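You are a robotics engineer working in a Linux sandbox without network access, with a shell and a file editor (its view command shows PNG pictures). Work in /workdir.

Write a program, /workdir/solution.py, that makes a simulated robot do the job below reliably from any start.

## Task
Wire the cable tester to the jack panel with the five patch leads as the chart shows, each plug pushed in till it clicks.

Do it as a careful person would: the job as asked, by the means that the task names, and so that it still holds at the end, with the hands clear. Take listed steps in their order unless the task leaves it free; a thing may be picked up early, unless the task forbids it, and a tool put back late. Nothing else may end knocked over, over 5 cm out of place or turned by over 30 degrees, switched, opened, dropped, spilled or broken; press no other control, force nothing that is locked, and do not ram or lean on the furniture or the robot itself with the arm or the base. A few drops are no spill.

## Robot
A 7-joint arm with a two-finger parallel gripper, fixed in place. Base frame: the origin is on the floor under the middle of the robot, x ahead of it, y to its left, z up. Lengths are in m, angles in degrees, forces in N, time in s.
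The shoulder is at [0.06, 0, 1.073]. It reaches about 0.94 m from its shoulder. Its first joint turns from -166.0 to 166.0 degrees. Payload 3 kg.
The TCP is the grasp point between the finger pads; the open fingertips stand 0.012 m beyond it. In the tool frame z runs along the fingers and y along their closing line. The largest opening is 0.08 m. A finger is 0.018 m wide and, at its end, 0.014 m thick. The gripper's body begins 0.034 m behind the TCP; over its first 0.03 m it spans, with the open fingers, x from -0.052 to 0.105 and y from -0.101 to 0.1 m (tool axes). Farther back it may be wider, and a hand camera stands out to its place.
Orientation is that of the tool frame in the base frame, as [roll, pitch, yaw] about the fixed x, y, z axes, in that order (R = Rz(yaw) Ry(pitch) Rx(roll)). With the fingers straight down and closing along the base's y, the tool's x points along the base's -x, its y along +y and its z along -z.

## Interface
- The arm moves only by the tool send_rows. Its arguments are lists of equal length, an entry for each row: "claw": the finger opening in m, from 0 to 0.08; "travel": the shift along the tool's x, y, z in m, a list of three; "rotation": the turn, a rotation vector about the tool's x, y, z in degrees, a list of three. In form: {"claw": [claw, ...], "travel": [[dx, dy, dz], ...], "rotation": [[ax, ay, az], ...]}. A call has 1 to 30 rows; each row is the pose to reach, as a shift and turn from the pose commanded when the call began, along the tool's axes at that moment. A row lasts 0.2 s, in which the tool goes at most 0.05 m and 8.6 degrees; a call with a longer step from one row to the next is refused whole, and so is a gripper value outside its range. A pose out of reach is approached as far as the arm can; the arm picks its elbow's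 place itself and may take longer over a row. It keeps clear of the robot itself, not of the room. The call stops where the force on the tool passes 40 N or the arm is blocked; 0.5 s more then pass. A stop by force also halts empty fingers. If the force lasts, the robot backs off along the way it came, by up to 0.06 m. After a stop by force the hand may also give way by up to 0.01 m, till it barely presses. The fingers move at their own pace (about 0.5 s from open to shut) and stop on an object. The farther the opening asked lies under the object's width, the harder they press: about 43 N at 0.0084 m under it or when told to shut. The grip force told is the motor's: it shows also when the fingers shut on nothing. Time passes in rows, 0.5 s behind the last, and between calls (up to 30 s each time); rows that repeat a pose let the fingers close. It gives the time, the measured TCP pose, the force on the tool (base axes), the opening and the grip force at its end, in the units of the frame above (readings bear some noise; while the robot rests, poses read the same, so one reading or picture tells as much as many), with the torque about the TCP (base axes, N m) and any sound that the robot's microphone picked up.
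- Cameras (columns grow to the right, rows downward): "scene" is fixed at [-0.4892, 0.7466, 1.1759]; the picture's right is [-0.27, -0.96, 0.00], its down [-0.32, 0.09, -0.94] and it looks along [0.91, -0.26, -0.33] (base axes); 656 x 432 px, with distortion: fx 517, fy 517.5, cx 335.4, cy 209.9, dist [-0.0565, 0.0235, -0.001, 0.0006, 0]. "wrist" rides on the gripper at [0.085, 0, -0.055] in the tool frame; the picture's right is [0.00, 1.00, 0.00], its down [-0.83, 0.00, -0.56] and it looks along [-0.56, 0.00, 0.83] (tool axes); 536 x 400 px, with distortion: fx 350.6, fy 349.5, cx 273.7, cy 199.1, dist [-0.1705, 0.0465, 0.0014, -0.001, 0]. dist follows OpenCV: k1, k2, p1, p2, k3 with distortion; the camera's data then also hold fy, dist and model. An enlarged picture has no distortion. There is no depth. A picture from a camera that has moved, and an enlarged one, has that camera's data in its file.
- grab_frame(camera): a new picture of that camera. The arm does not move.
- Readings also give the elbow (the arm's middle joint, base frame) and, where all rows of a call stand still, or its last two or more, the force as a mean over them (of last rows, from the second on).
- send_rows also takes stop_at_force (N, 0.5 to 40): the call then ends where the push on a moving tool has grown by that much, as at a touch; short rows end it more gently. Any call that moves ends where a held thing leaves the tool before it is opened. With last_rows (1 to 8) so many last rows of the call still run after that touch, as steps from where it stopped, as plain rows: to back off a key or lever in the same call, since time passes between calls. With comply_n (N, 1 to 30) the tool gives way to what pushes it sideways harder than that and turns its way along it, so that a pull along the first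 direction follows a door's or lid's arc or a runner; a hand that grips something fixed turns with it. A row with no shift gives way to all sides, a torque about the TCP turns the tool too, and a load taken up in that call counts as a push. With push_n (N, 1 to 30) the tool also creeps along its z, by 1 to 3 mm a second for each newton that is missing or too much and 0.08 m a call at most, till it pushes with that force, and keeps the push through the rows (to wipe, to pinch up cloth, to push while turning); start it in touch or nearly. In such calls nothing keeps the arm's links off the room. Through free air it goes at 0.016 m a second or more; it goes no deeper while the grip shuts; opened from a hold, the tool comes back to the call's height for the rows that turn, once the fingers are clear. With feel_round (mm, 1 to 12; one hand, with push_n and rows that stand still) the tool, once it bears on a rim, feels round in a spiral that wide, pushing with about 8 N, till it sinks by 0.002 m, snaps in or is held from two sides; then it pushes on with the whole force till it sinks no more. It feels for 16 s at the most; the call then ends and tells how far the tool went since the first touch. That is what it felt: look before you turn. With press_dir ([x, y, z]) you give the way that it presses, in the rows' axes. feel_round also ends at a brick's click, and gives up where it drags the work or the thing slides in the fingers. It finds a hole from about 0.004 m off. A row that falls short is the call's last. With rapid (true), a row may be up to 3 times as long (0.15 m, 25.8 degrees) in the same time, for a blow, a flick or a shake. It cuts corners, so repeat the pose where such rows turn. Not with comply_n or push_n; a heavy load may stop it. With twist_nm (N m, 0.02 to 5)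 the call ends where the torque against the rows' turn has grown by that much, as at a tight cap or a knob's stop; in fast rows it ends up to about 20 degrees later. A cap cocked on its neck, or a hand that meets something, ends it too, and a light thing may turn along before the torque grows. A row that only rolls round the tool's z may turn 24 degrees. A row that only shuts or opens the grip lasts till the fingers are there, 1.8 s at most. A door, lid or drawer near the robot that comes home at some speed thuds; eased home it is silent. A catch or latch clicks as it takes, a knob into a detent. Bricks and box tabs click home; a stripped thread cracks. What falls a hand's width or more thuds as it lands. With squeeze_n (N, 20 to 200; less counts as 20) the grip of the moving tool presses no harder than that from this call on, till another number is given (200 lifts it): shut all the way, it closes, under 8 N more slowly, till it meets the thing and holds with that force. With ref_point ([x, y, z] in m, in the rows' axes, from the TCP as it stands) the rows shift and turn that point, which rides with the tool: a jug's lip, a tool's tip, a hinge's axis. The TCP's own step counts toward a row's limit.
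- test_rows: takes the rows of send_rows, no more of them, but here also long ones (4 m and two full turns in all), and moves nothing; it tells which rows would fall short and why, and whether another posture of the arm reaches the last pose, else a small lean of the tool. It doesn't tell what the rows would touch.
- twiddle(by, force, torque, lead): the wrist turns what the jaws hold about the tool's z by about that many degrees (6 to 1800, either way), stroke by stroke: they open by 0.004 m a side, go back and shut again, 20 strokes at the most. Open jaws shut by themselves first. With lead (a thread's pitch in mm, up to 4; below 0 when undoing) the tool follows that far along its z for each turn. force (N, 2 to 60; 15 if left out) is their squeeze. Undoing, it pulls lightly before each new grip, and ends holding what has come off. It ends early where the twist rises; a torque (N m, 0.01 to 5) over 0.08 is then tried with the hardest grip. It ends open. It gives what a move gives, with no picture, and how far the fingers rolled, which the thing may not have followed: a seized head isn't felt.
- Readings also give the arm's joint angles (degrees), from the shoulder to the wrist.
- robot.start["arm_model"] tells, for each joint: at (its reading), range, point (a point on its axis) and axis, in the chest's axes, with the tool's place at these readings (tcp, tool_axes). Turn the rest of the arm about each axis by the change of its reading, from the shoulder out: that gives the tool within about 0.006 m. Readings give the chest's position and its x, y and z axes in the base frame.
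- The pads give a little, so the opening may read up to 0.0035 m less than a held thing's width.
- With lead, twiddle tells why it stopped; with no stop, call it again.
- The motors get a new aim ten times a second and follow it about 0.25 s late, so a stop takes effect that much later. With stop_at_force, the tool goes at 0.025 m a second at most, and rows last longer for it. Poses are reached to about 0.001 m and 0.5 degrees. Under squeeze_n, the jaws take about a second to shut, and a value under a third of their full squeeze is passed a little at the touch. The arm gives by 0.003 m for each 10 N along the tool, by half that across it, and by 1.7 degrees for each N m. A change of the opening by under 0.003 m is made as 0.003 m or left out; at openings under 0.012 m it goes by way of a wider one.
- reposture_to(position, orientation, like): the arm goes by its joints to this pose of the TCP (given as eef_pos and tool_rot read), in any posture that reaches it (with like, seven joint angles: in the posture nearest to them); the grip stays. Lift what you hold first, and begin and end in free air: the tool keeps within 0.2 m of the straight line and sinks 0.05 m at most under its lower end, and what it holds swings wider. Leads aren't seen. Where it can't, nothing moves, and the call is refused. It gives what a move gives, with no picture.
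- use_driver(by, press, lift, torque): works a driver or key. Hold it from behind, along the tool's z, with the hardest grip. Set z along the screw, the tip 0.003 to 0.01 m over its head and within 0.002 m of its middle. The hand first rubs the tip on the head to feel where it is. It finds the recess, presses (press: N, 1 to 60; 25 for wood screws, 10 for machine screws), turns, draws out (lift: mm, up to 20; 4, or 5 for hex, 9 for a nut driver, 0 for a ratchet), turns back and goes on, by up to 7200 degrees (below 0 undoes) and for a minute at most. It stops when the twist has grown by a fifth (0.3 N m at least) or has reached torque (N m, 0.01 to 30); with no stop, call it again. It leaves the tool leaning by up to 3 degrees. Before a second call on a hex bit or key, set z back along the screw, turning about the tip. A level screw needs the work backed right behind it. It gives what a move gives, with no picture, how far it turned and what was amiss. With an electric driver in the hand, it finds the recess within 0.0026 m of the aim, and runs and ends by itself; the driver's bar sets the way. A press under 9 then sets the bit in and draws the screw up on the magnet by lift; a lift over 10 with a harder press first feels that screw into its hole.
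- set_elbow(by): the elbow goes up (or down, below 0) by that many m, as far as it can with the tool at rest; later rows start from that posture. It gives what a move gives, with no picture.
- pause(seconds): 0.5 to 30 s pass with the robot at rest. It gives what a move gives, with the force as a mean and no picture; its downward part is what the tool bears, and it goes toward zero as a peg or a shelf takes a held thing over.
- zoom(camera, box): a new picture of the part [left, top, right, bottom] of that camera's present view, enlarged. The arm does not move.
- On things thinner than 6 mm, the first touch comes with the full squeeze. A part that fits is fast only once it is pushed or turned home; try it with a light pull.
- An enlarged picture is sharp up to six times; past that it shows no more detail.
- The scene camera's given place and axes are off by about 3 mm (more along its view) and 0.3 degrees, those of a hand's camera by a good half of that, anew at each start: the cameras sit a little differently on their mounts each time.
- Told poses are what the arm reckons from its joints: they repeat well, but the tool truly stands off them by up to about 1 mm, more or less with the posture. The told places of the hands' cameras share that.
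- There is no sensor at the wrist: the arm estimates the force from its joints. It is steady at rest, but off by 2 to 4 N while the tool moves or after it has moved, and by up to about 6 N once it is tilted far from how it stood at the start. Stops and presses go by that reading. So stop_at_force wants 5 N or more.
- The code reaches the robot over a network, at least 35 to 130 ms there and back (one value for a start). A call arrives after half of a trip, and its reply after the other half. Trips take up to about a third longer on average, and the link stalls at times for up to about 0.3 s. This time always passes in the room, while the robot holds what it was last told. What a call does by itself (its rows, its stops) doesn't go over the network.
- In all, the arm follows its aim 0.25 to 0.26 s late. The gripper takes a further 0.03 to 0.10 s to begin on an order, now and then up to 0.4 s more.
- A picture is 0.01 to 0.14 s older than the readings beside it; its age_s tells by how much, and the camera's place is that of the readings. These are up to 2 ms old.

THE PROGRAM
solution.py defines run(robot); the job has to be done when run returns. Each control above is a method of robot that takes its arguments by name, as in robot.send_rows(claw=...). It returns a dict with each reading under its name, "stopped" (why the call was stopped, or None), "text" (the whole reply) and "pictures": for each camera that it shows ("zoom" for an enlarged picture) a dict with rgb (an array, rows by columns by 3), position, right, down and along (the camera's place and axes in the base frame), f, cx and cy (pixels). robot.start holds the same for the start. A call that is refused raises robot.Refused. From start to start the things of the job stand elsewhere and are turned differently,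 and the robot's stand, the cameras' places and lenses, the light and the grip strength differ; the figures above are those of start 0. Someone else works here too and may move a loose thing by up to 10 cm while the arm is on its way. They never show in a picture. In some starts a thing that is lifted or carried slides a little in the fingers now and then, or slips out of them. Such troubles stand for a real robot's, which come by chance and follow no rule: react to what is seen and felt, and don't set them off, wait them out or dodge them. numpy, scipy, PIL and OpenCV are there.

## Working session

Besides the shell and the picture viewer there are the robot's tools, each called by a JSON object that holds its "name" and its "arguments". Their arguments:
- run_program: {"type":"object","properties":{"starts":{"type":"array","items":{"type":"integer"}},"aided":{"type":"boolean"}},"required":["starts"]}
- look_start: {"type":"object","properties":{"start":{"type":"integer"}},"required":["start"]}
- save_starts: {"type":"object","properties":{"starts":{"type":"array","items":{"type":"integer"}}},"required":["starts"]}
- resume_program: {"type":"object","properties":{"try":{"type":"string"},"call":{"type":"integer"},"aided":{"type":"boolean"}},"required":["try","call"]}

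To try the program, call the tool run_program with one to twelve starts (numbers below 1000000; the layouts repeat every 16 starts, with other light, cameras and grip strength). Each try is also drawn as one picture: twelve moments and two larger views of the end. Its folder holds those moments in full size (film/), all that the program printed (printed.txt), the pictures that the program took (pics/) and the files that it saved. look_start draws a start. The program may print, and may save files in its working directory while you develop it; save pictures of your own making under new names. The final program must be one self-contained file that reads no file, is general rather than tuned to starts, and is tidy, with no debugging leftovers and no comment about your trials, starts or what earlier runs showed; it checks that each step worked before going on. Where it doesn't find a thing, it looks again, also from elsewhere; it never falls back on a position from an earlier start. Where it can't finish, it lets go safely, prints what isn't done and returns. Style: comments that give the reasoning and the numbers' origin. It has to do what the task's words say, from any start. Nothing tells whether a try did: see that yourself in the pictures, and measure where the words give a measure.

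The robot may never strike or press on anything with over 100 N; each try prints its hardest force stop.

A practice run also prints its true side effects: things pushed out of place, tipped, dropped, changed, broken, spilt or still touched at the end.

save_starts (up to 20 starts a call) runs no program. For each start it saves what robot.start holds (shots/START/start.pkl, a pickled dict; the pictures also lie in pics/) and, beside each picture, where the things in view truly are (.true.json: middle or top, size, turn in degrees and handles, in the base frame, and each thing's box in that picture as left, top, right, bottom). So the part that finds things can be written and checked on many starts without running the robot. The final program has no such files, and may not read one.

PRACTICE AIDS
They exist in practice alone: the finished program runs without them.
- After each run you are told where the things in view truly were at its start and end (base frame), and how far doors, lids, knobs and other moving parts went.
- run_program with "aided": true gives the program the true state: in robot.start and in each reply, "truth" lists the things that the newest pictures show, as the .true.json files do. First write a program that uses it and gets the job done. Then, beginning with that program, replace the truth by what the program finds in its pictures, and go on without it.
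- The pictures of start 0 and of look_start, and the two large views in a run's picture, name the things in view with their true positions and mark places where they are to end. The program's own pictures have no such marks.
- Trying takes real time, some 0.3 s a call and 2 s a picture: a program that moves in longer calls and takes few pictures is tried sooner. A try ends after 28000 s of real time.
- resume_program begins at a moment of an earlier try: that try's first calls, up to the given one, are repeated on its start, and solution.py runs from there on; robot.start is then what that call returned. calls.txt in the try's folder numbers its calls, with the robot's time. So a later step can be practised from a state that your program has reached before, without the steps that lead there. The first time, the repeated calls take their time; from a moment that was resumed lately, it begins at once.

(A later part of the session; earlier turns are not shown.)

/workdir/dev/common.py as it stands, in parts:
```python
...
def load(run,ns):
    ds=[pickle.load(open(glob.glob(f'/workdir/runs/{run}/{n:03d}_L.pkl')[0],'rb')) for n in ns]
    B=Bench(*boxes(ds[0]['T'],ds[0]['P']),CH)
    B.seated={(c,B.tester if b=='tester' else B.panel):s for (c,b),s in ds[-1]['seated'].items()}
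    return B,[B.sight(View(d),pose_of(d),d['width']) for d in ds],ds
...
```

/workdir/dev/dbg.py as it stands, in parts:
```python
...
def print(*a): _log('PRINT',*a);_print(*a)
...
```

```bash
cd /workdir && python - <<'E'
import pickle,numpy as np
s=pickle.load(open('shots/0/start.pkl','rb'))
m=s['arm_model'];print(type(m));print(m if not isinstance(m,dict) else {k:v for k,v in m.items()})
E
grep -h "short\|out of reach\|REFUSED" runs/025*/log.txt runs/022*/log.txt | cut -c1-150 | head -60; for s in 48 60; do python dev/brief.py 025/$s yellow | head -20 | cut -c1-260; done
```

```text
<class 'dict'>
{'at': [63.49, -16.65, 24.48, 136.68, 7.99, 58.81, 82.83], 'range': [[-164.0, 164.0], [-99.0, 99.0], [-164.0, 164.0], [6.0, 174.0], [-164.0, 164.0], [-33.0, 179.0], [-209.0, 119.0]], 'point': [[0.06, 0.0, 0.0], [0.06, 0.0, 0.0], [0.0196, -0.081, 0.3028], [0.0211, -0.0014, 0.3243], [0.0556, 0.368, 0.1952], [0.0556, 0.368, 0.1952], [0.0665, 0.4553, 0.0881]], 'axis': [[0.0, 0.0, 1.0], [-0.8948, 0.4464, 0.0], [-0.1279, -0.2563, 0.9581], [-0.9916, 0.0511, -0.1187], [0.1057, 0.8487, -0.5182], [-0.9923, 0.1238, 0.0002], [-0.0003, -0.0003, -1.0]], 'slides': [False, False, False, False, False, False, False], 'tcp': [0.0664, 0.4552, -0.0119], 'tool_axes': [[-1.0, -0.0011, 0.0003], [-0.0011, 1.0, -0.0003], [-0.0003, -0.0003, -1.0]]}
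[174s #19 c88]   short [  7.   8. -15.] 2 [-120,-13,165,147,-21,-5,24]
[223s #22 c105]   short [4. 5. 3.] 1 [-125,-30,164,134,-55,-11,55]
[224s #22 c106]   short [4. 5. 4.] 1 [-125,-30,164,134,-55,-11,55]
[225s #22 c107]   short [4. 5. 4.] 1 [-124,-30,163,134,-55,-11,55]
[225s #22 c107] PRINT Trying again, as the arm fell short of the panel.
[226s #22 c108]   short [-24. -30.  58.] 0 [-124,-29,164,135,-55,-10,55]
[469s #41 c216] REFUSED reposture_to it found no way there; nothing moved
[124s #15 c66]   short [-193.   44.   87.] 25 [6,11,50,125,163,-33,-165]
[263s #26 c132]   short [-240.   78.   87.] 26 [-5,13,53,124,163,-33,-173]
[722s #59 c348]   short [-1. -1. 49.] 0 [165,5,-105,151,164,-6,-148]
[724s #59 c349]   short [-129.  102.  158.] 31 [163,4,-101,149,162,-9,-148]
[412s #36 c190]   short [ -89. -169.   89.] -37 [-71,17,51,120,164,-33,-181]
[708s #59 c322] REFUSED reposture_to it found no way there; nothing moved
[872s #68 c403]   short [-101.  180.   83.] 29 [-36,9,53,126,164,-33,-162]
[569s #45 c260] REFUSED reposture_to it found no way there; nothing moved
[60s #10 c37]   short [ 1.  0. 46.] 0 [-65,16,117,164,-96,17,100]
[348s #30 c159] REFUSED reposture_to it found no way there; nothing moved
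[711s #60 c289]   short [-140.   23.   70.] 21 [165,-11,-98,130,154,-32,-151]
[838s #69 c330]   short [-209.   59.   85.] 25 [1,12,53,125,163,-33,-169]
[1190s #97 c452]   short [  87. -219.   98.] -43 [-18,20,44,115,163,-32,-184]
[1526s #125 c567]   short [-213.   53.   95.] 27 [162,30,-105,154,65,28,-48]
[138s #16 c70]   short [-212.   53.   96.] 28 [163,30,-106,154,61,29,-44]
[138s #16 c71] REFUSED reposture_to it found no way there; nothing moved
[210s #22 c96] REFUSED reposture_to it found no way there; nothing moved
[341s #31 c152]   short [-213.   58.   86.] 25 [0,12,53,124,163,-33,-169]
[1366s #109 c513]   short [-185.   19.  105.] 30 [164,27,-100,153,63,23,-38]
[136s #15 c69]   short [  89. -210.   96.] -42 [-19,20,44,115,164,-33,-185]
[190s #20 c96]   short [-215.   54.   97.] 28 [162,30,-105,154,63,28,-46]
[488s #44 c234]   short [-186.   19.  106.] 31 [164,27,-100,153,61,22,-36]
[777s #67 c363]   short [ -1.   0. -17.] 0 [165,-29,-155,162,9,-33,-25]
[780s #67 c365]   short [ 0.  1. 40.] 0 [123,1,-131,160,-86,-12,59]
[783s #67 c366]   short [127. -94. 119.] -19 [66,20,-74,134,-129,-33,119]
[832s #71 c388]   short [3. 4. 3.] 1 [4,14,1,120,-7,70,-190]
[1248s #110 c562]   short [-8.  7.  1.] 0 [-51,-34,133,133,58,7,-11]
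[1524s #131 c690] REFUSED reposture_to it found no way there; nothing moved
[63s #10 c36] REFUSED reposture_to it found no way there; nothing moved
[338s #31 c160]   short [-100.  130.   83.] 26 [-38,9,56,127,163,-33,-159]
[448s #42 c217]   short [ 0.  0. 87.] 0 [-72,86,85,163,-116,96,117]
[449s #42 c218]   short [-20.  62. 201.] 61 [-72,86,85,163,-116,96,117]
[758s #65 c358]   short [-108.  186.   85.] 26 [-51,10,61,127,163,-33,-168]
[58s #10 c38]   short [-0. -0. 94.] 0 [-36,45,83,162,-115,46,102]
[60s #10 c39]   short [-61.  45. 164.] 28 [-33,-33,88,153,-101,-31,118]
[393s #35 c187]   short [-214.   63.   87.] 25 [0,12,52,124,164,-33,-170]
[842s #73 c385]   short [-183.   21.  105.] 30 [164,28,-100,153,64,23,-38]
[886s #77 c406]   short [ 139. -137.   80.] -6 [150,-6,-131,129,163,-33,-150]
[927s #81 c425]   short [ 1.  0. 35.] 0 [69,-20,-62,165,-94,17,91]
[969s #85 c445]   short [ 0. -1. 35.] 0 [-116,17,123,165,-94,15,92]
[971s #85 c447] REFUSED reposture_to it found no way there; nothing moved
[1002s #89 c463]   short [ -1.  -1. -24.] 0 [-137,-26,164,166,8,-33,19]
[1007s #89 c466]   short [ 144. -141.   82.] -7 [-40,7,61,130,159,-33,-145]
[1048s #92 c482] REFUSED reposture_to it found no way there; nothing moved
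[1312s #113 c612]   short [-100.   41.   77.] 22 [156,-5,-88,133,164,-33,-155]
[1362s #117 c637]   short [-119.   57.   78.] 22 [148,-6,-83,134,163,-33,-158]
[1565s #131 c722]   short [ 2.  2. -3.] 0 [68,26,-12,158,2,-33,11]
[1565s #131 c723]   short [ 2.  1. -4.] 0 [69,27,-14,158,0,-32,13]
[1565s #131 c723] PRINT Trying again, as the arm fell short of the tester.
[1569s #131 c726]   short [ -1.  -1. -15.] 0 [72,28,-14,162,0,-33,16]
[1573s #131 c728]   short [ 0. -1. 38.] 0 [93,-1,-20,163,71,-13,-45]
[1574s #131 c729]   short [-144.   67.  151.] 32 [93,0,-19,159,85,-12,-59]
[1618s #135 c751]   short [ -1.  -0. -19.] 0 [-114,-22,163,167,-5,-33,12]
c23  y[-126,83]h169 y[-135,27]h173 > #10 t90 top13 180,-25,15,tw-19 w14.0 sd
c284  y[-122,99]h178 y[-131,150]h161 > #55 t90 top18 0,25,0,tw127 w12.4 0,25,0,tw127,roll,20.0 w12.1 0,25,0,tw127,roll,-20.0 w12.0 LP1/0.31 ! is not straight in fingers sd HEARD 
c22  y[-69,37]h178 y[-64,93]h176 > #10 t95 top16 180,-25,0,tw-12 w13.6 sd short 
c45  y[-69,40]h-169 y[-133,139]h169 > #14 t93 top21 0,25,0,tw148 w18.4 0,25,0,tw148,roll,20.0 !fingers did not get down be
c94  y[-126,147]h141 y[-117,80]h178 > #22 t83 top19 0,25,0,tw122 w12.2 0,25,0,tw122,roll,-20.0 w12.2 LT1/0.28 ! is not straight in fingers sd
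```

View /workdir/pics/all0.png

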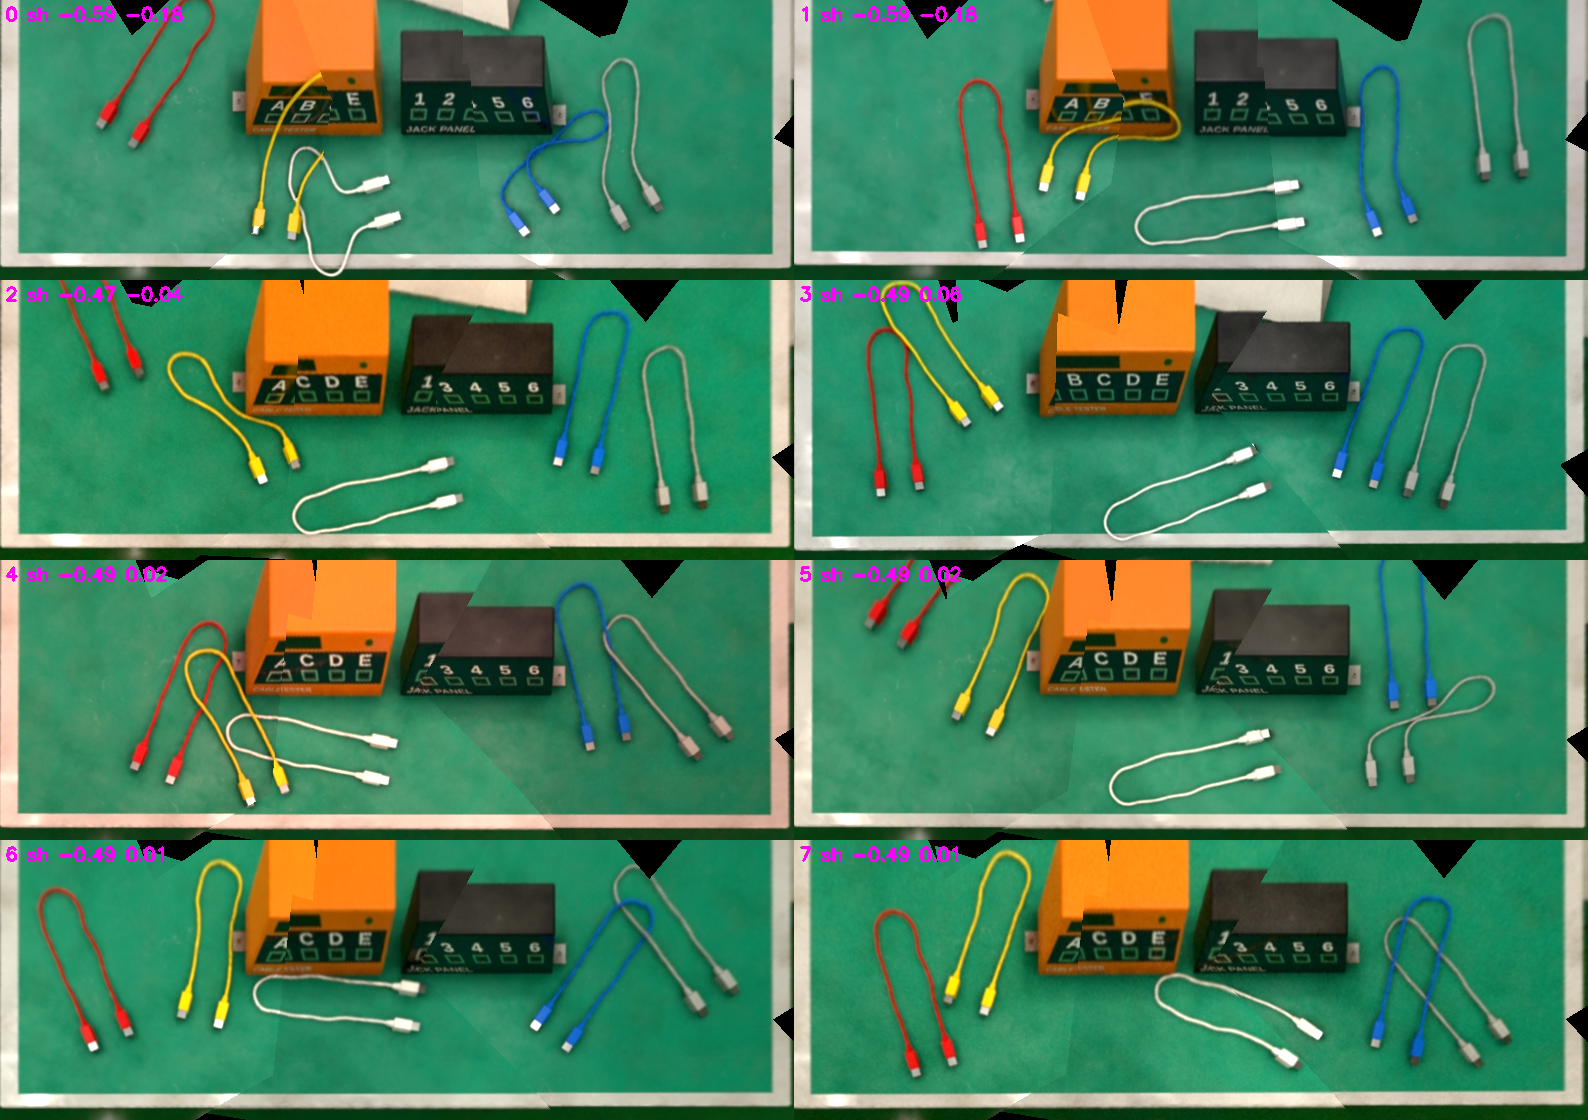

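```bash
cd /workdir && grep -B3 "short\|out of reach\|REFUSED" runs/025*/log.txt | cut -c10-190 | head -70
```

```text
start48/log.txt-[158s #19 c80]  close white sc 0.84 moved [-3.  -0.9] err [-2.3 -0.1  0.5] 0 size [0.014, 0.013, 0.051] tilt 90 [0.74, 0.753]
start48/log.txt-[158s #19 c80]  take white 0 25 skew 0  twist -78
start48/log.txt-[169s #19 c87]   w 0.0134 F 37.9 dz 0.9 [-70,-39,135,147,11,8,89]
start48/log.txt:[174s #19 c88]   short [  7.   8. -15.] 2 [-120,-13,165,147,-21,-5,24]

start48/log.txt-[208s #21 c97]   push 30 7 False [16.  -0.2  0.8] [-127,-32,165,130,-59,-11,57] 
start48/log.txt-[212s #22 c102]   in hand [ 1.4 -0.2  0.3] tilt 103 yaw 0 w 0.0134
start48/log.txt-[221s #22 c103]   push 30 6 False [12.9  1.8  1. ] [-106,-38,147,135,-39,-26,51] it sank and bears again, or is held from two sides; 
start48/log.txt:[223s #22 c105]   short [4. 5. 3.] 1 [-125,-30,164,134,-55,-11,55]
start48/log.txt:[224s #22 c106]   short [4. 5. 4.] 1 [-125,-30,164,134,-55,-11,55]
start48/log.txt:[225s #22 c107]   short [4. 5. 4.] 1 [-124,-30,163,134,-55,-11,55]
start48/log.txt:[225s #22 c107] PRINT Trying again, as the arm fell short of the panel.
start48/log.txt:[226s #22 c108]   short [-24. -30.  58.] 0 [-124,-29,164,135,-55,-10,55]

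start48/log.txt-[440s #41 c206]  take blue 0 25 skew 30  twist -98
start48/log.txt-[459s #41 c213]   w 0.0136 F 37.8 dz 0.3 [-62,-83,112,130,75,56,66]
start48/log.txt-[459s #41 c213]  lay tester 1.0 0.28
start48/log.txt:[469s #41 c216] REFUSED reposture_to it found no way there; nothing moved

start52/log.txt-[116s #15 c62]   in hand [2.1 0.4 0.9] tilt 95 yaw 0 w 0.0134
start52/log.txt-[116s #15 c63] STOPPED send_rows ['push_n', 'feel_round', 'press_dir'] stopped in row 3: it sank and bears again, or is held from two sides; the commanded pose is no
start52/log.txt-[120s #15 c63]   push 30 4 True [22.6  0.7  1.2] [52,25,0,131,134,-3,-128] 
start52/log.txt:[124s #15 c66]   short [-193.   44.   87.] 25 [6,11,50,125,163,-33,-165]

start52/log.txt-[229s #25 c118]  lay tester -1.0 0.28
start52/log.txt-[254s #26 c128]   in hand [ 1.1 -0.2  0.7] tilt 93 yaw 0 w 0.0137
start52/log.txt-[259s #26 c129]   push 30 4 True [24.2  0.2  0.4] [31,26,12,130,127,-4,-132] 
start52/log.txt:[263s #26 c132]   short [-240.   78.   87.] 26 [-5,13,53,124,163,-33,-173]

start52/log.txt-[691s #59 c337]  lay tester -1.0 0.28
start52/log.txt-[714s #59 c343] PRINT Trying again, as the blue plug is not straight in the fingers.
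start52/log.txt-[716s #59 c344]  set down [-127, 60, -24]
start52/log.txt:[722s #59 c348]   short [-1. -1. 49.] 0 [165,5,-105,151,164,-6,-148]
start52/log.txt:[724s #59 c349]   short [-129.  102.  158.] 31 [163,4,-101,149,162,-9,-148]

start57/log.txt-[378s #35 c178]  lay panel 1.0 0.28
start57/log.txt-[403s #36 c186]   in hand [-1.5 -0.   0.6] tilt 88 yaw 0 w 0.0137
start57/log.txt-[407s #36 c187]   push 30 4 True [25.6  0.1  0.7] [-30,26,18,132,124,-2,-139] 
start57/log.txt:[412s #36 c190]   short [ -89. -169.   89.] -37 [-71,17,51,120,164,-33,-181]

start57/log.txt-[682s #59 c310]  take blue 0 25 skew 0  twist -104
start57/log.txt-[695s #59 c318]   w 0.0137 F 43.0 dz 0.6 [19,60,-56,123,43,41,87]
start57/log.txt-[695s #59 c318]  lay panel -1.0 0.25
start57/log.txt:[708s #59 c322] REFUSED reposture_to it found no way there; nothing moved

start57/log.txt-[842s #67 c390]  lay tester -1 0.28
start57/log.txt-[862s #68 c399]   in hand [ 1.3 -0.   1.4] tilt 90 yaw 0 w 0.0137
start57/log.txt-[867s #68 c400]   push 30 4 True [22.7  0.1  1. ] [25,24,-14,134,140,1,-127] 
start57/log.txt:[872s #68 c403]   short [-101.  180.   83.] 29 [-36,9,53,126,164,-33,-162]

start59/log.txt-[547s #45 c248]  take blue 0 25 skew 0  twist 18 roll -20.0
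start59/log.txt-[559s #45 c257]   w 0.0121 F 37.7 dz 1.2 [80,46,-51,142,152,17,-136]
start59/log.txt-[559s #45 c257]  lay tester -1.0 0.28
start59/log.txt:[569s #45 c260] REFUSED reposture_to it found no way there; nothing moved

start60/log.txt-[41s #10 c25]  take yellow 180 -25 skew 0  twist -12
start60/log.txt-[51s #10 c32]   w 0.0136 F 41.5 dz 0.6 [-9,41,50,143,-128,30,110]
start60/log.txt-[53s #10 c33]  set down [-129, 135, -26]
start60/log.txt:[60s #10 c37]   short [ 1.  0. 46.] 0 [-65,16,117,164,-96,17,100]

start60/log.txt-[324s #30 c148]  take grey 0 25 skew -15  twist 202
start60/log.txt-[334s #30 c155]   w 0.0136 F 41.2 dz 0.2 [-29,71,38,61,-44,86,-183]
start60/log.txt-[334s #30 c155]  lay panel 1.0 0.28
start60/log.txt:[348s #30 c159] REFUSED reposture_to it found no way there; nothing moved

start60/log.txt-[696s #59 c282]   push 30 7 False [17.7  0.5  2.7] [92,28,-32,137,126,8,-105] it sank and bears again, or is held from two sides; 
start60/log.txt-[698s #60 c285]   in hand [-0.8 -0.6  2.1] tilt 91 yaw 0 w 0.0136
start60/log.txt-[703s #60 c286]   push 30 6 True [24.8 -0.4  3. ] [101,32,-42,137,142,14,-117] 
start60/log.txt:[711s #60 c289]   short [-140.   23.   70.] 21 [165,-11,-98,130,154,-32,-151]
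```

View /workdir/pics/all1.png

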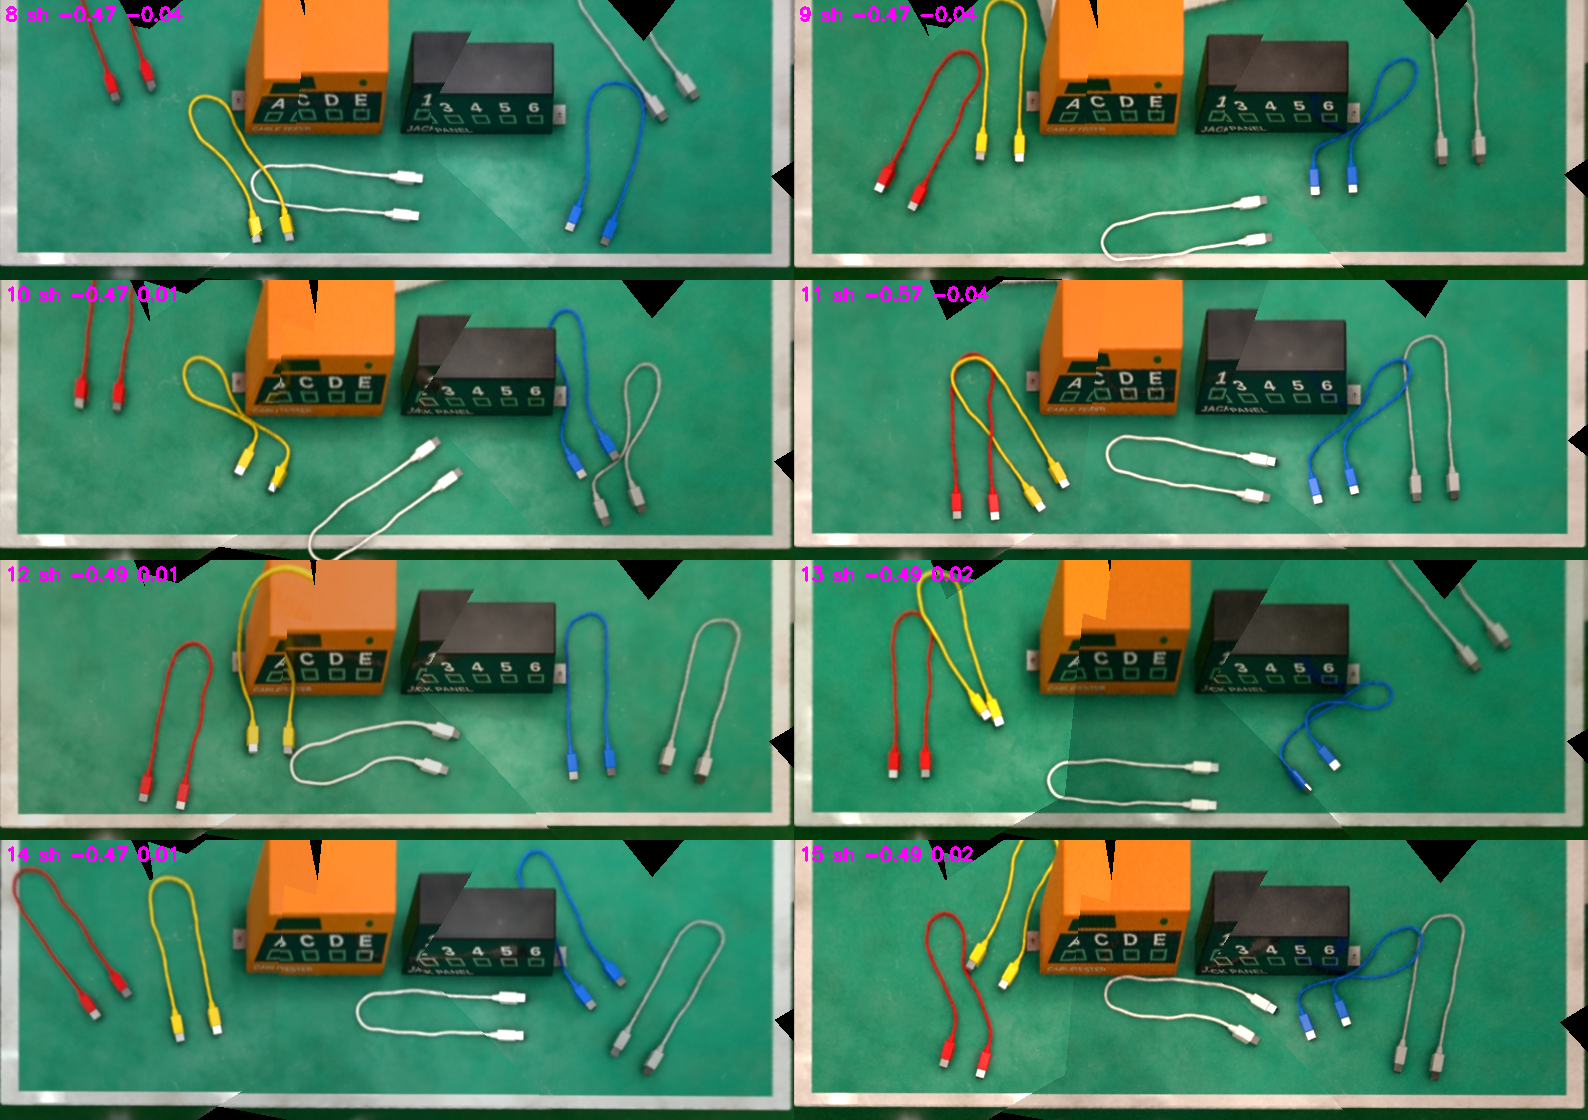

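```bash
cd /workdir && awk '$1>=78 && $1<=112' runs/025_start48/joints.txt | cut -c1-120; grep -c . runs/025_start48/joints.txt; grep -B6 -A3 "fell short" runs/022*/log.txt | cut -c10-170 | head -40
```

```text
78 send_rows [34, -5, 15, 148, 14, 40, 67] [0.3392, 0.3318, 0.9313] [0.7, -0.2, -0.1]
79 send_rows [34, 3, 15, 149, 14, 31, 66] [0.3395, 0.3316, 0.8768] [0.8, 0.5, 0.1]
81 send_rows [33, -5, 15, 148, 15, 40, 67] [0.3392, 0.3314, 0.9309] [0.1, 0.1, 0.0]
82 send_rows [28, -6, 27, 149, -37, 39, 114] [0.348, 0.3249, 0.9296] [-0.4, 1.2, -1.2]
83 reposture_to [28, -6, 26, 149, -36, 39, 114] [0.348, 0.3249, 0.9296] [-0.2, 1.4, -1.3]
85 send_rows [-67, -36, 130, 149, 10, 11, 89] [0.3486, 0.3252, 0.7784] [-0.8, -0.2, -0.9]
86 send_rows [-70, -39, 135, 147, 11, 8, 89] [0.348, 0.3249, 0.7579] [0.0, -0.6, -0.8]
87 send_rows [-70, -39, 135, 147, 11, 8, 89] [0.348, 0.3249, 0.7579] [0.0, -0.5, -0.8]
88 send_rows [-120, -13, 165, 147, -21, -5, 24] [0.4073, 0.3877, 0.8751] [0.9, 0.4, -0.9]
89 send_rows [-121, -30, 165, 139, -25, -15, 28] [0.4238, 0.4052, 0.794] [1.3, 0.1, -0.6]
91 send_rows [-126, -32, 165, 131, -57, -11, 56] [0.4348, 0.4168, 0.7948] [0.0, -0.2, 1.2]
92 send_rows [-119, -32, 157, 134, -55, -15, 56] [0.421, 0.4032, 0.7941] [0.1, -0.8, 0.3]
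93 send_rows [-116, -32, 155, 134, -54, -16, 56] [0.4236, 0.4049, 0.7947] [-0.9, -0.9, 0.5]
94 send_rows [-116, -32, 155, 134, -54, -16, 56] [0.4235, 0.405, 0.7948] [-1.0, -0.8, 0.6]
95 send_rows [-114, -33, 154, 134, -53, -16, 56] [0.4232, 0.4051, 0.7935] [-0.1, -0.6, 0.5]
97 send_rows [-127, -32, 165, 130, -59, -11, 57] [0.4346, 0.4163, 0.7943] [-10.7, -7.7, 2.6]
98 send_rows [-119, -32, 156, 132, -65, -15, 65] [0.425, 0.4047, 0.796] [-0.2, 1.0, 0.4]
99 send_rows [-101, -41, 143, 139, -34, -32, 46] [0.4223, 0.4043, 0.7882] [0.4, 1.4, -0.9]
100 send_rows [-101, -40, 143, 138, -34, -32, 46] [0.423, 0.4049, 0.7903] [0.4, 1.6, -1.1]
101 send_rows [-100, -41, 142, 139, -33, -33, 46] [0.4222, 0.4044, 0.7891] [0.5, 1.5, -1.1]
103 send_rows [-106, -38, 147, 135, -39, -26, 51] [0.43, 0.4148, 0.7901] [-3.4, -3.1, 2.2]
104 send_rows [-103, -38, 145, 138, -38, -28, 50] [0.42, 0.4041, 0.7898] [0.6, 1.2, -0.2]
105 send_rows [-125, -30, 164, 134, -55, -11, 55] [0.4203, 0.4011, 0.7948] [-0.7, 0.3, 0.0]
106 send_rows [-125, -30, 164, 134, -55, -11, 55] [0.4202, 0.4014, 0.7947] [-0.8, 0.2, -0.2]
107 send_rows [-124, -30, 163, 134, -55, -11, 55] [0.421, 0.4011, 0.7945] [-0.7, 0.1, 0.0]
108 send_rows [-124, -29, 164, 135, -55, -10, 55] [0.4206, 0.4003, 0.7985] [-1.1, 0.5, -0.6]
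109 send_rows [-102, -37, 142, 142, -48, -27, 55] [0.3973, 0.3698, 0.7773] [1.3, 0.7, 0.3]
110 send_rows [-101, -41, 142, 140, -44, -29, 54] [0.3967, 0.3705, 0.7586] [2.4, 0.5, 1.0]
111 send_rows [-101, -41, 142, 140, -44, -29, 54] [0.3967, 0.3705, 0.7586] [2.3, 0.5, 0.4]
112 send_rows [-120, 1, 165, 154, -18, 2, 18] [0.3874, 0.362, 0.9298] [0.9, 1.0, 0.1]
931
start12/log.txt-[1539s #130 c714]   in hand [-2.6 -0.3 10.1] tilt 58 yaw -180 w 0.0146
start12/log.txt-[1549s #130 c715]   push 30 4 False [20.9  0.4  3.4] [74,25,-26,152,-26,-19,33] it sank and bears again, or is held from two sides; 
start12/log.txt-[1551s #131 c718]   in hand [-2.8  0.  10. ] tilt 58 yaw -180 w 0.0146
start12/log.txt-[1562s #131 c719]   push 30 7 False [21.4  0.7  4.1] [72,24,-24,152,-26,-17,33] it sank and bears again, or is held from two sides; 
start12/log.txt-[1565s #131 c722]   short [ 2.  2. -3.] 0 [68,26,-12,158,2,-33,11]
start12/log.txt-[1565s #131 c723]   short [ 2.  1. -4.] 0 [69,27,-14,158,0,-32,13]
start12/log.txt:[1565s #131 c723] PRINT Trying again, as the arm fell short of the tester.
start12/log.txt-[1567s #131 c724]  set down [-87, 80, -27]
start12/log.txt-[1569s #131 c726]   short [ -1.  -1. -15.] 0 [72,28,-14,162,0,-33,16]
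start12/log.txt-[1573s #131 c728]   short [ 0. -1. 38.] 0 [93,-1,-20,163,71,-13,-45]
```

```bash
cd /workdir && for s in 021/0 022/0 022/12 021/1 022/1; do echo == $s; python dev/brief.py $s yellow | head -14 | cut -c1-230; done; grep -h "survey" runs/025_start48/log.txt | head -4 | cut -c1-250
```

```text
== 021/0
c203  y[-161,43]h180 y[-95,112]h152 > #41 t90 top18 0,25,0,tw154 w12.4 LP-1/0.22 ih[-1.7,-0.6,0.9],t89,y155 pF13.9 ih[-2.6,-0.9,0.2],t85,y91 pF12.8 ! did not click into panel. sd
c245  y[-149,-318]h-15 y[-175,-266]h-24 > #47 t91 top19 0,25,0,tw0 w13.5 LP1/0.31 ih[-2.3,-0.7,0.4],t90,y180 pT26.
c275  yP y[-164,-4]h34 > #52 t90 top18 0,25,-30,tw-19 w13.5 ih[,3.4,-0.7,2.3],t92,y180 pT21.6
== 022/0
c21  y[-127,84]h169 y[-136,27]h173 > #10 t90 top13 180,-25,15,tw-18 w13.8 sd
c44  y[-126,81]h-161 y[-139,144]h172 > #14 t90 top19 0,25,0,tw142 !fingers missed .
c66  y[-126,81]h-161 y[-140,143]h174 > #18 t90 top19 0,25,0,tw142 !fingers missed .
c86  y[-126,81]h-163 y[-141,141]h174 > #22 t90 top19 0,25,0,tw142 !fingers missed .
c107  y[-127,80]h-161 y[-142,139]h174 > #26 t97 top18 180,-25,0,tw-6 w13.8 sd
c242  y[-148,196]h-173 y[-117,180]h-155 > #50 t85 top19 0,25,-45,tw104 w12.2 sd
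c266  y[-154,147]h-171 y[-140,238]h148 > #54 t99 top25 0,25,0,tw162 !fingers missed .
c288  y[-154,148]h-173 y[-140,237]h148 > #58 t99 top25 0,25,0,tw162 !fingers missed .
c310  y[-154,146]h-169 y[-141,238]h148 > #62 t99 top25 0,25,0,tw162 !fingers missed .
c332  y[-153,146]h-169 y[-140,236]h148 > #66 t99 top25 0,25,0,tw164 !fingers missed .
c353  y[-153,145]h-167 y[-140,237]h148 > #70 t100 top25 0,25,0,tw164 !fingers missed .
c373  y[-153,147]h-167 y[-140,238]h146 > #74 t85 top22 0,25,0,tw97 !fingers missed .
c391  y[-154,147]h-169 y[-140,236]h143 > #78 t100 top25 0,25,0,tw164 !fingers missed .
c410  y[-154,146]h-169 y[-141,236]h143 > #82 t87 top22 0,25,0,tw96 !fingers missed .
== 022/12
c22  y[-68,37]h178 y[-65,94]h176 > #10 t95 top16 180,-25,0,tw-12 w13.6 sd short  short 
c46  y[-68,39]h-167 y[-136,143]h167 > #14 t94 top22 0,25,0,tw154 !fingers missed .
c219  y[-68,49]h-165 y[-135,146]h165 > #44 t90 top19 0,25,0,tw147 w12.1 LP1/0.28 ! is on its side in fingers. sd
c259  y[-80,-201]h-34 > #52 t87 top15 0,25,0,tw-4 w13.6 LP-1 0.25 ih[,1.1,-0.4,1.1],t87,y-180 pT22.9
c289  yP y[-154,-322]h-28 > #57 t90 top19 0,25,0,tw21 !fingers missed .
c309  yP y[-153,-320]h-23 > #61 t90 top19 0,25,0,tw23 !fingers missed .
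c328  yP y[-154,-320]h-23 > #65 t90 top19 0,25,0,tw26 !fingers missed .
c348  yP y[-153,-319]h-19 > #69 t90 top19 0,25,0,tw22 !fingers missed .
c366  yP y[-153,-320]h-23 > UNPLUG HEARD  LT-1 0.28 ih[,0.4,0.3,-0.1],t90,y-180 pT22.5 short 
c392  yT y[-139,-147]h-41 > #77 t70 top30 0,25,0,tw-16 !fingers missed . short 
c413  yT y[-139,-147]h-43 > #81 t69 top31 0,25,0,tw-16 !fingers missed . short 
c433  yT y[-140,-148]h-41 > #85 t69 top31 0,25,0,tw-16 !fingers missed . short 
c453  yT y[-139,-147]h-41 > #89 t69 top32 0,25,0,tw-16 short  !fingers did not get down be short 
c473  yT y[-140,-147]h-41 > UNPLUG HEARD  LT1 0.28 ih[-0.6,0.3,1.8],t90,y-180 pT23.6
== 021/1
c319  y[-61,94]h154 y[-69,33]h167 > #65 t97 top18 180,-25,0,tw-44 w13.7 sd
c343  y[-134,105]h171 y[-78,38]h174 > #69 t90 top16 0,25,30,tw169 w13.7 LP1/0.34 ih[,0.7,0.2,-0.2],t90,y0 pT23.8
== 022/1
c26  y[-76,37]h167 y[-62,92]h167 > #14 t90 top13 180,-25,0,tw-42 w13.7 sd
c48  y[-130,74]h-133 y[-76,248]h161 > #18 t90 top14 0,25,0,tw123 w13.4 LP1/0.22 ih[-1.3,0.8,-0.3],t91,y0 pT25.5
c77  yP y[-72,-4]h88 > #23 t90 top13 180,-25,60,tw-51 w13.7 sd
c100  yP y[-78,26]h111 > #27 t86 top16 180,-25,30,tw-61 w13.7 sd
c123  yP y[-101,50]h124 > #31 t86 top16 180,-25,0,tw-83 w13.7 sd
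c146  yP y[-121,24]h116 > #35 t89 top13 0,25,-30,tw62 w13.7 ih[-7.7,0.8,0.9],t89,y0 pT31.5
[29s #9 c23] survey 3 seated  | r[2,259]h148 r[32,307]h148 y[-126,83]h169 y[-135,27]h173 b[-132,-307]h-144 b[-98,-351]h-143 w[-77,-89]h-71 w[-130,-106]h-71 g[-122,-457]h-150 g[-94,-506]h-150
[72s #13 c45] survey 3 seated  | r[2,259]h148 r[31,307]h148 y[-122,99]h178 y[-134,151]h161 b[-133,-306]h-144 b[-99,-351]h-142 w[-93,-15]h-73 w[-139,-4]h-79 g[-122,-457]h-150 g[-94,-505]h-150
[144s #18 c77] survey 3 seated wT  | r[31,307]h148 r[2,260]h148 y[-123,100]h178 y[-134,151]h161 b[-98,-351]h-143 b[-132,-306]h-144 w[-150,-167]h-75 g[-122,-457]h-150 g[-94,-505]h-150
[246s #25 c120] survey 3 seated wT  | r[2,259]h150 r[31,307]h148 y[-122,99]h178 y[-135,151]h161 b[-99,-351]h-143 b[-133,-306]h-144 w[-74,-142]h-49 g[-122,-457]h-150 g[-94,-505]h-150
```

```bash
cd /workdir && cat dev/show.py; python dev/show.py 3 025/48:8 025/48:12 025/48:53 025/60:8 025/60:12 025/60:20
```

```text
# show.py cols run:n[:c] ...   (c = centre crop x2)
import sys,pickle,glob,cv2,numpy as np
cols=int(sys.argv[1]);ims=[]
for a in sys.argv[2:]:
    run,n,*c=a.split(':');run=run.replace('/','_start')
    im=pickle.load(open(glob.glob(f'/workdir/runs/{run}/{int(n):03d}_L.pkl')[0],'rb'))['rgb'].copy()
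    if c: im=cv2.resize(im[100:300,140:408],(536,400),interpolation=cv2.INTER_CUBIC)
    cv2.putText(im,a,(5,20),0,.7,(255,0,255),2);ims.append(im)
while len(ims)%cols: ims.append(ims[0]*0)
cv2.imwrite('/workdir/pics/t.png',np.vstack([np.hstack(ims[i:i+cols]) for i in range(0,len(ims),cols)])[...,::-1])
```

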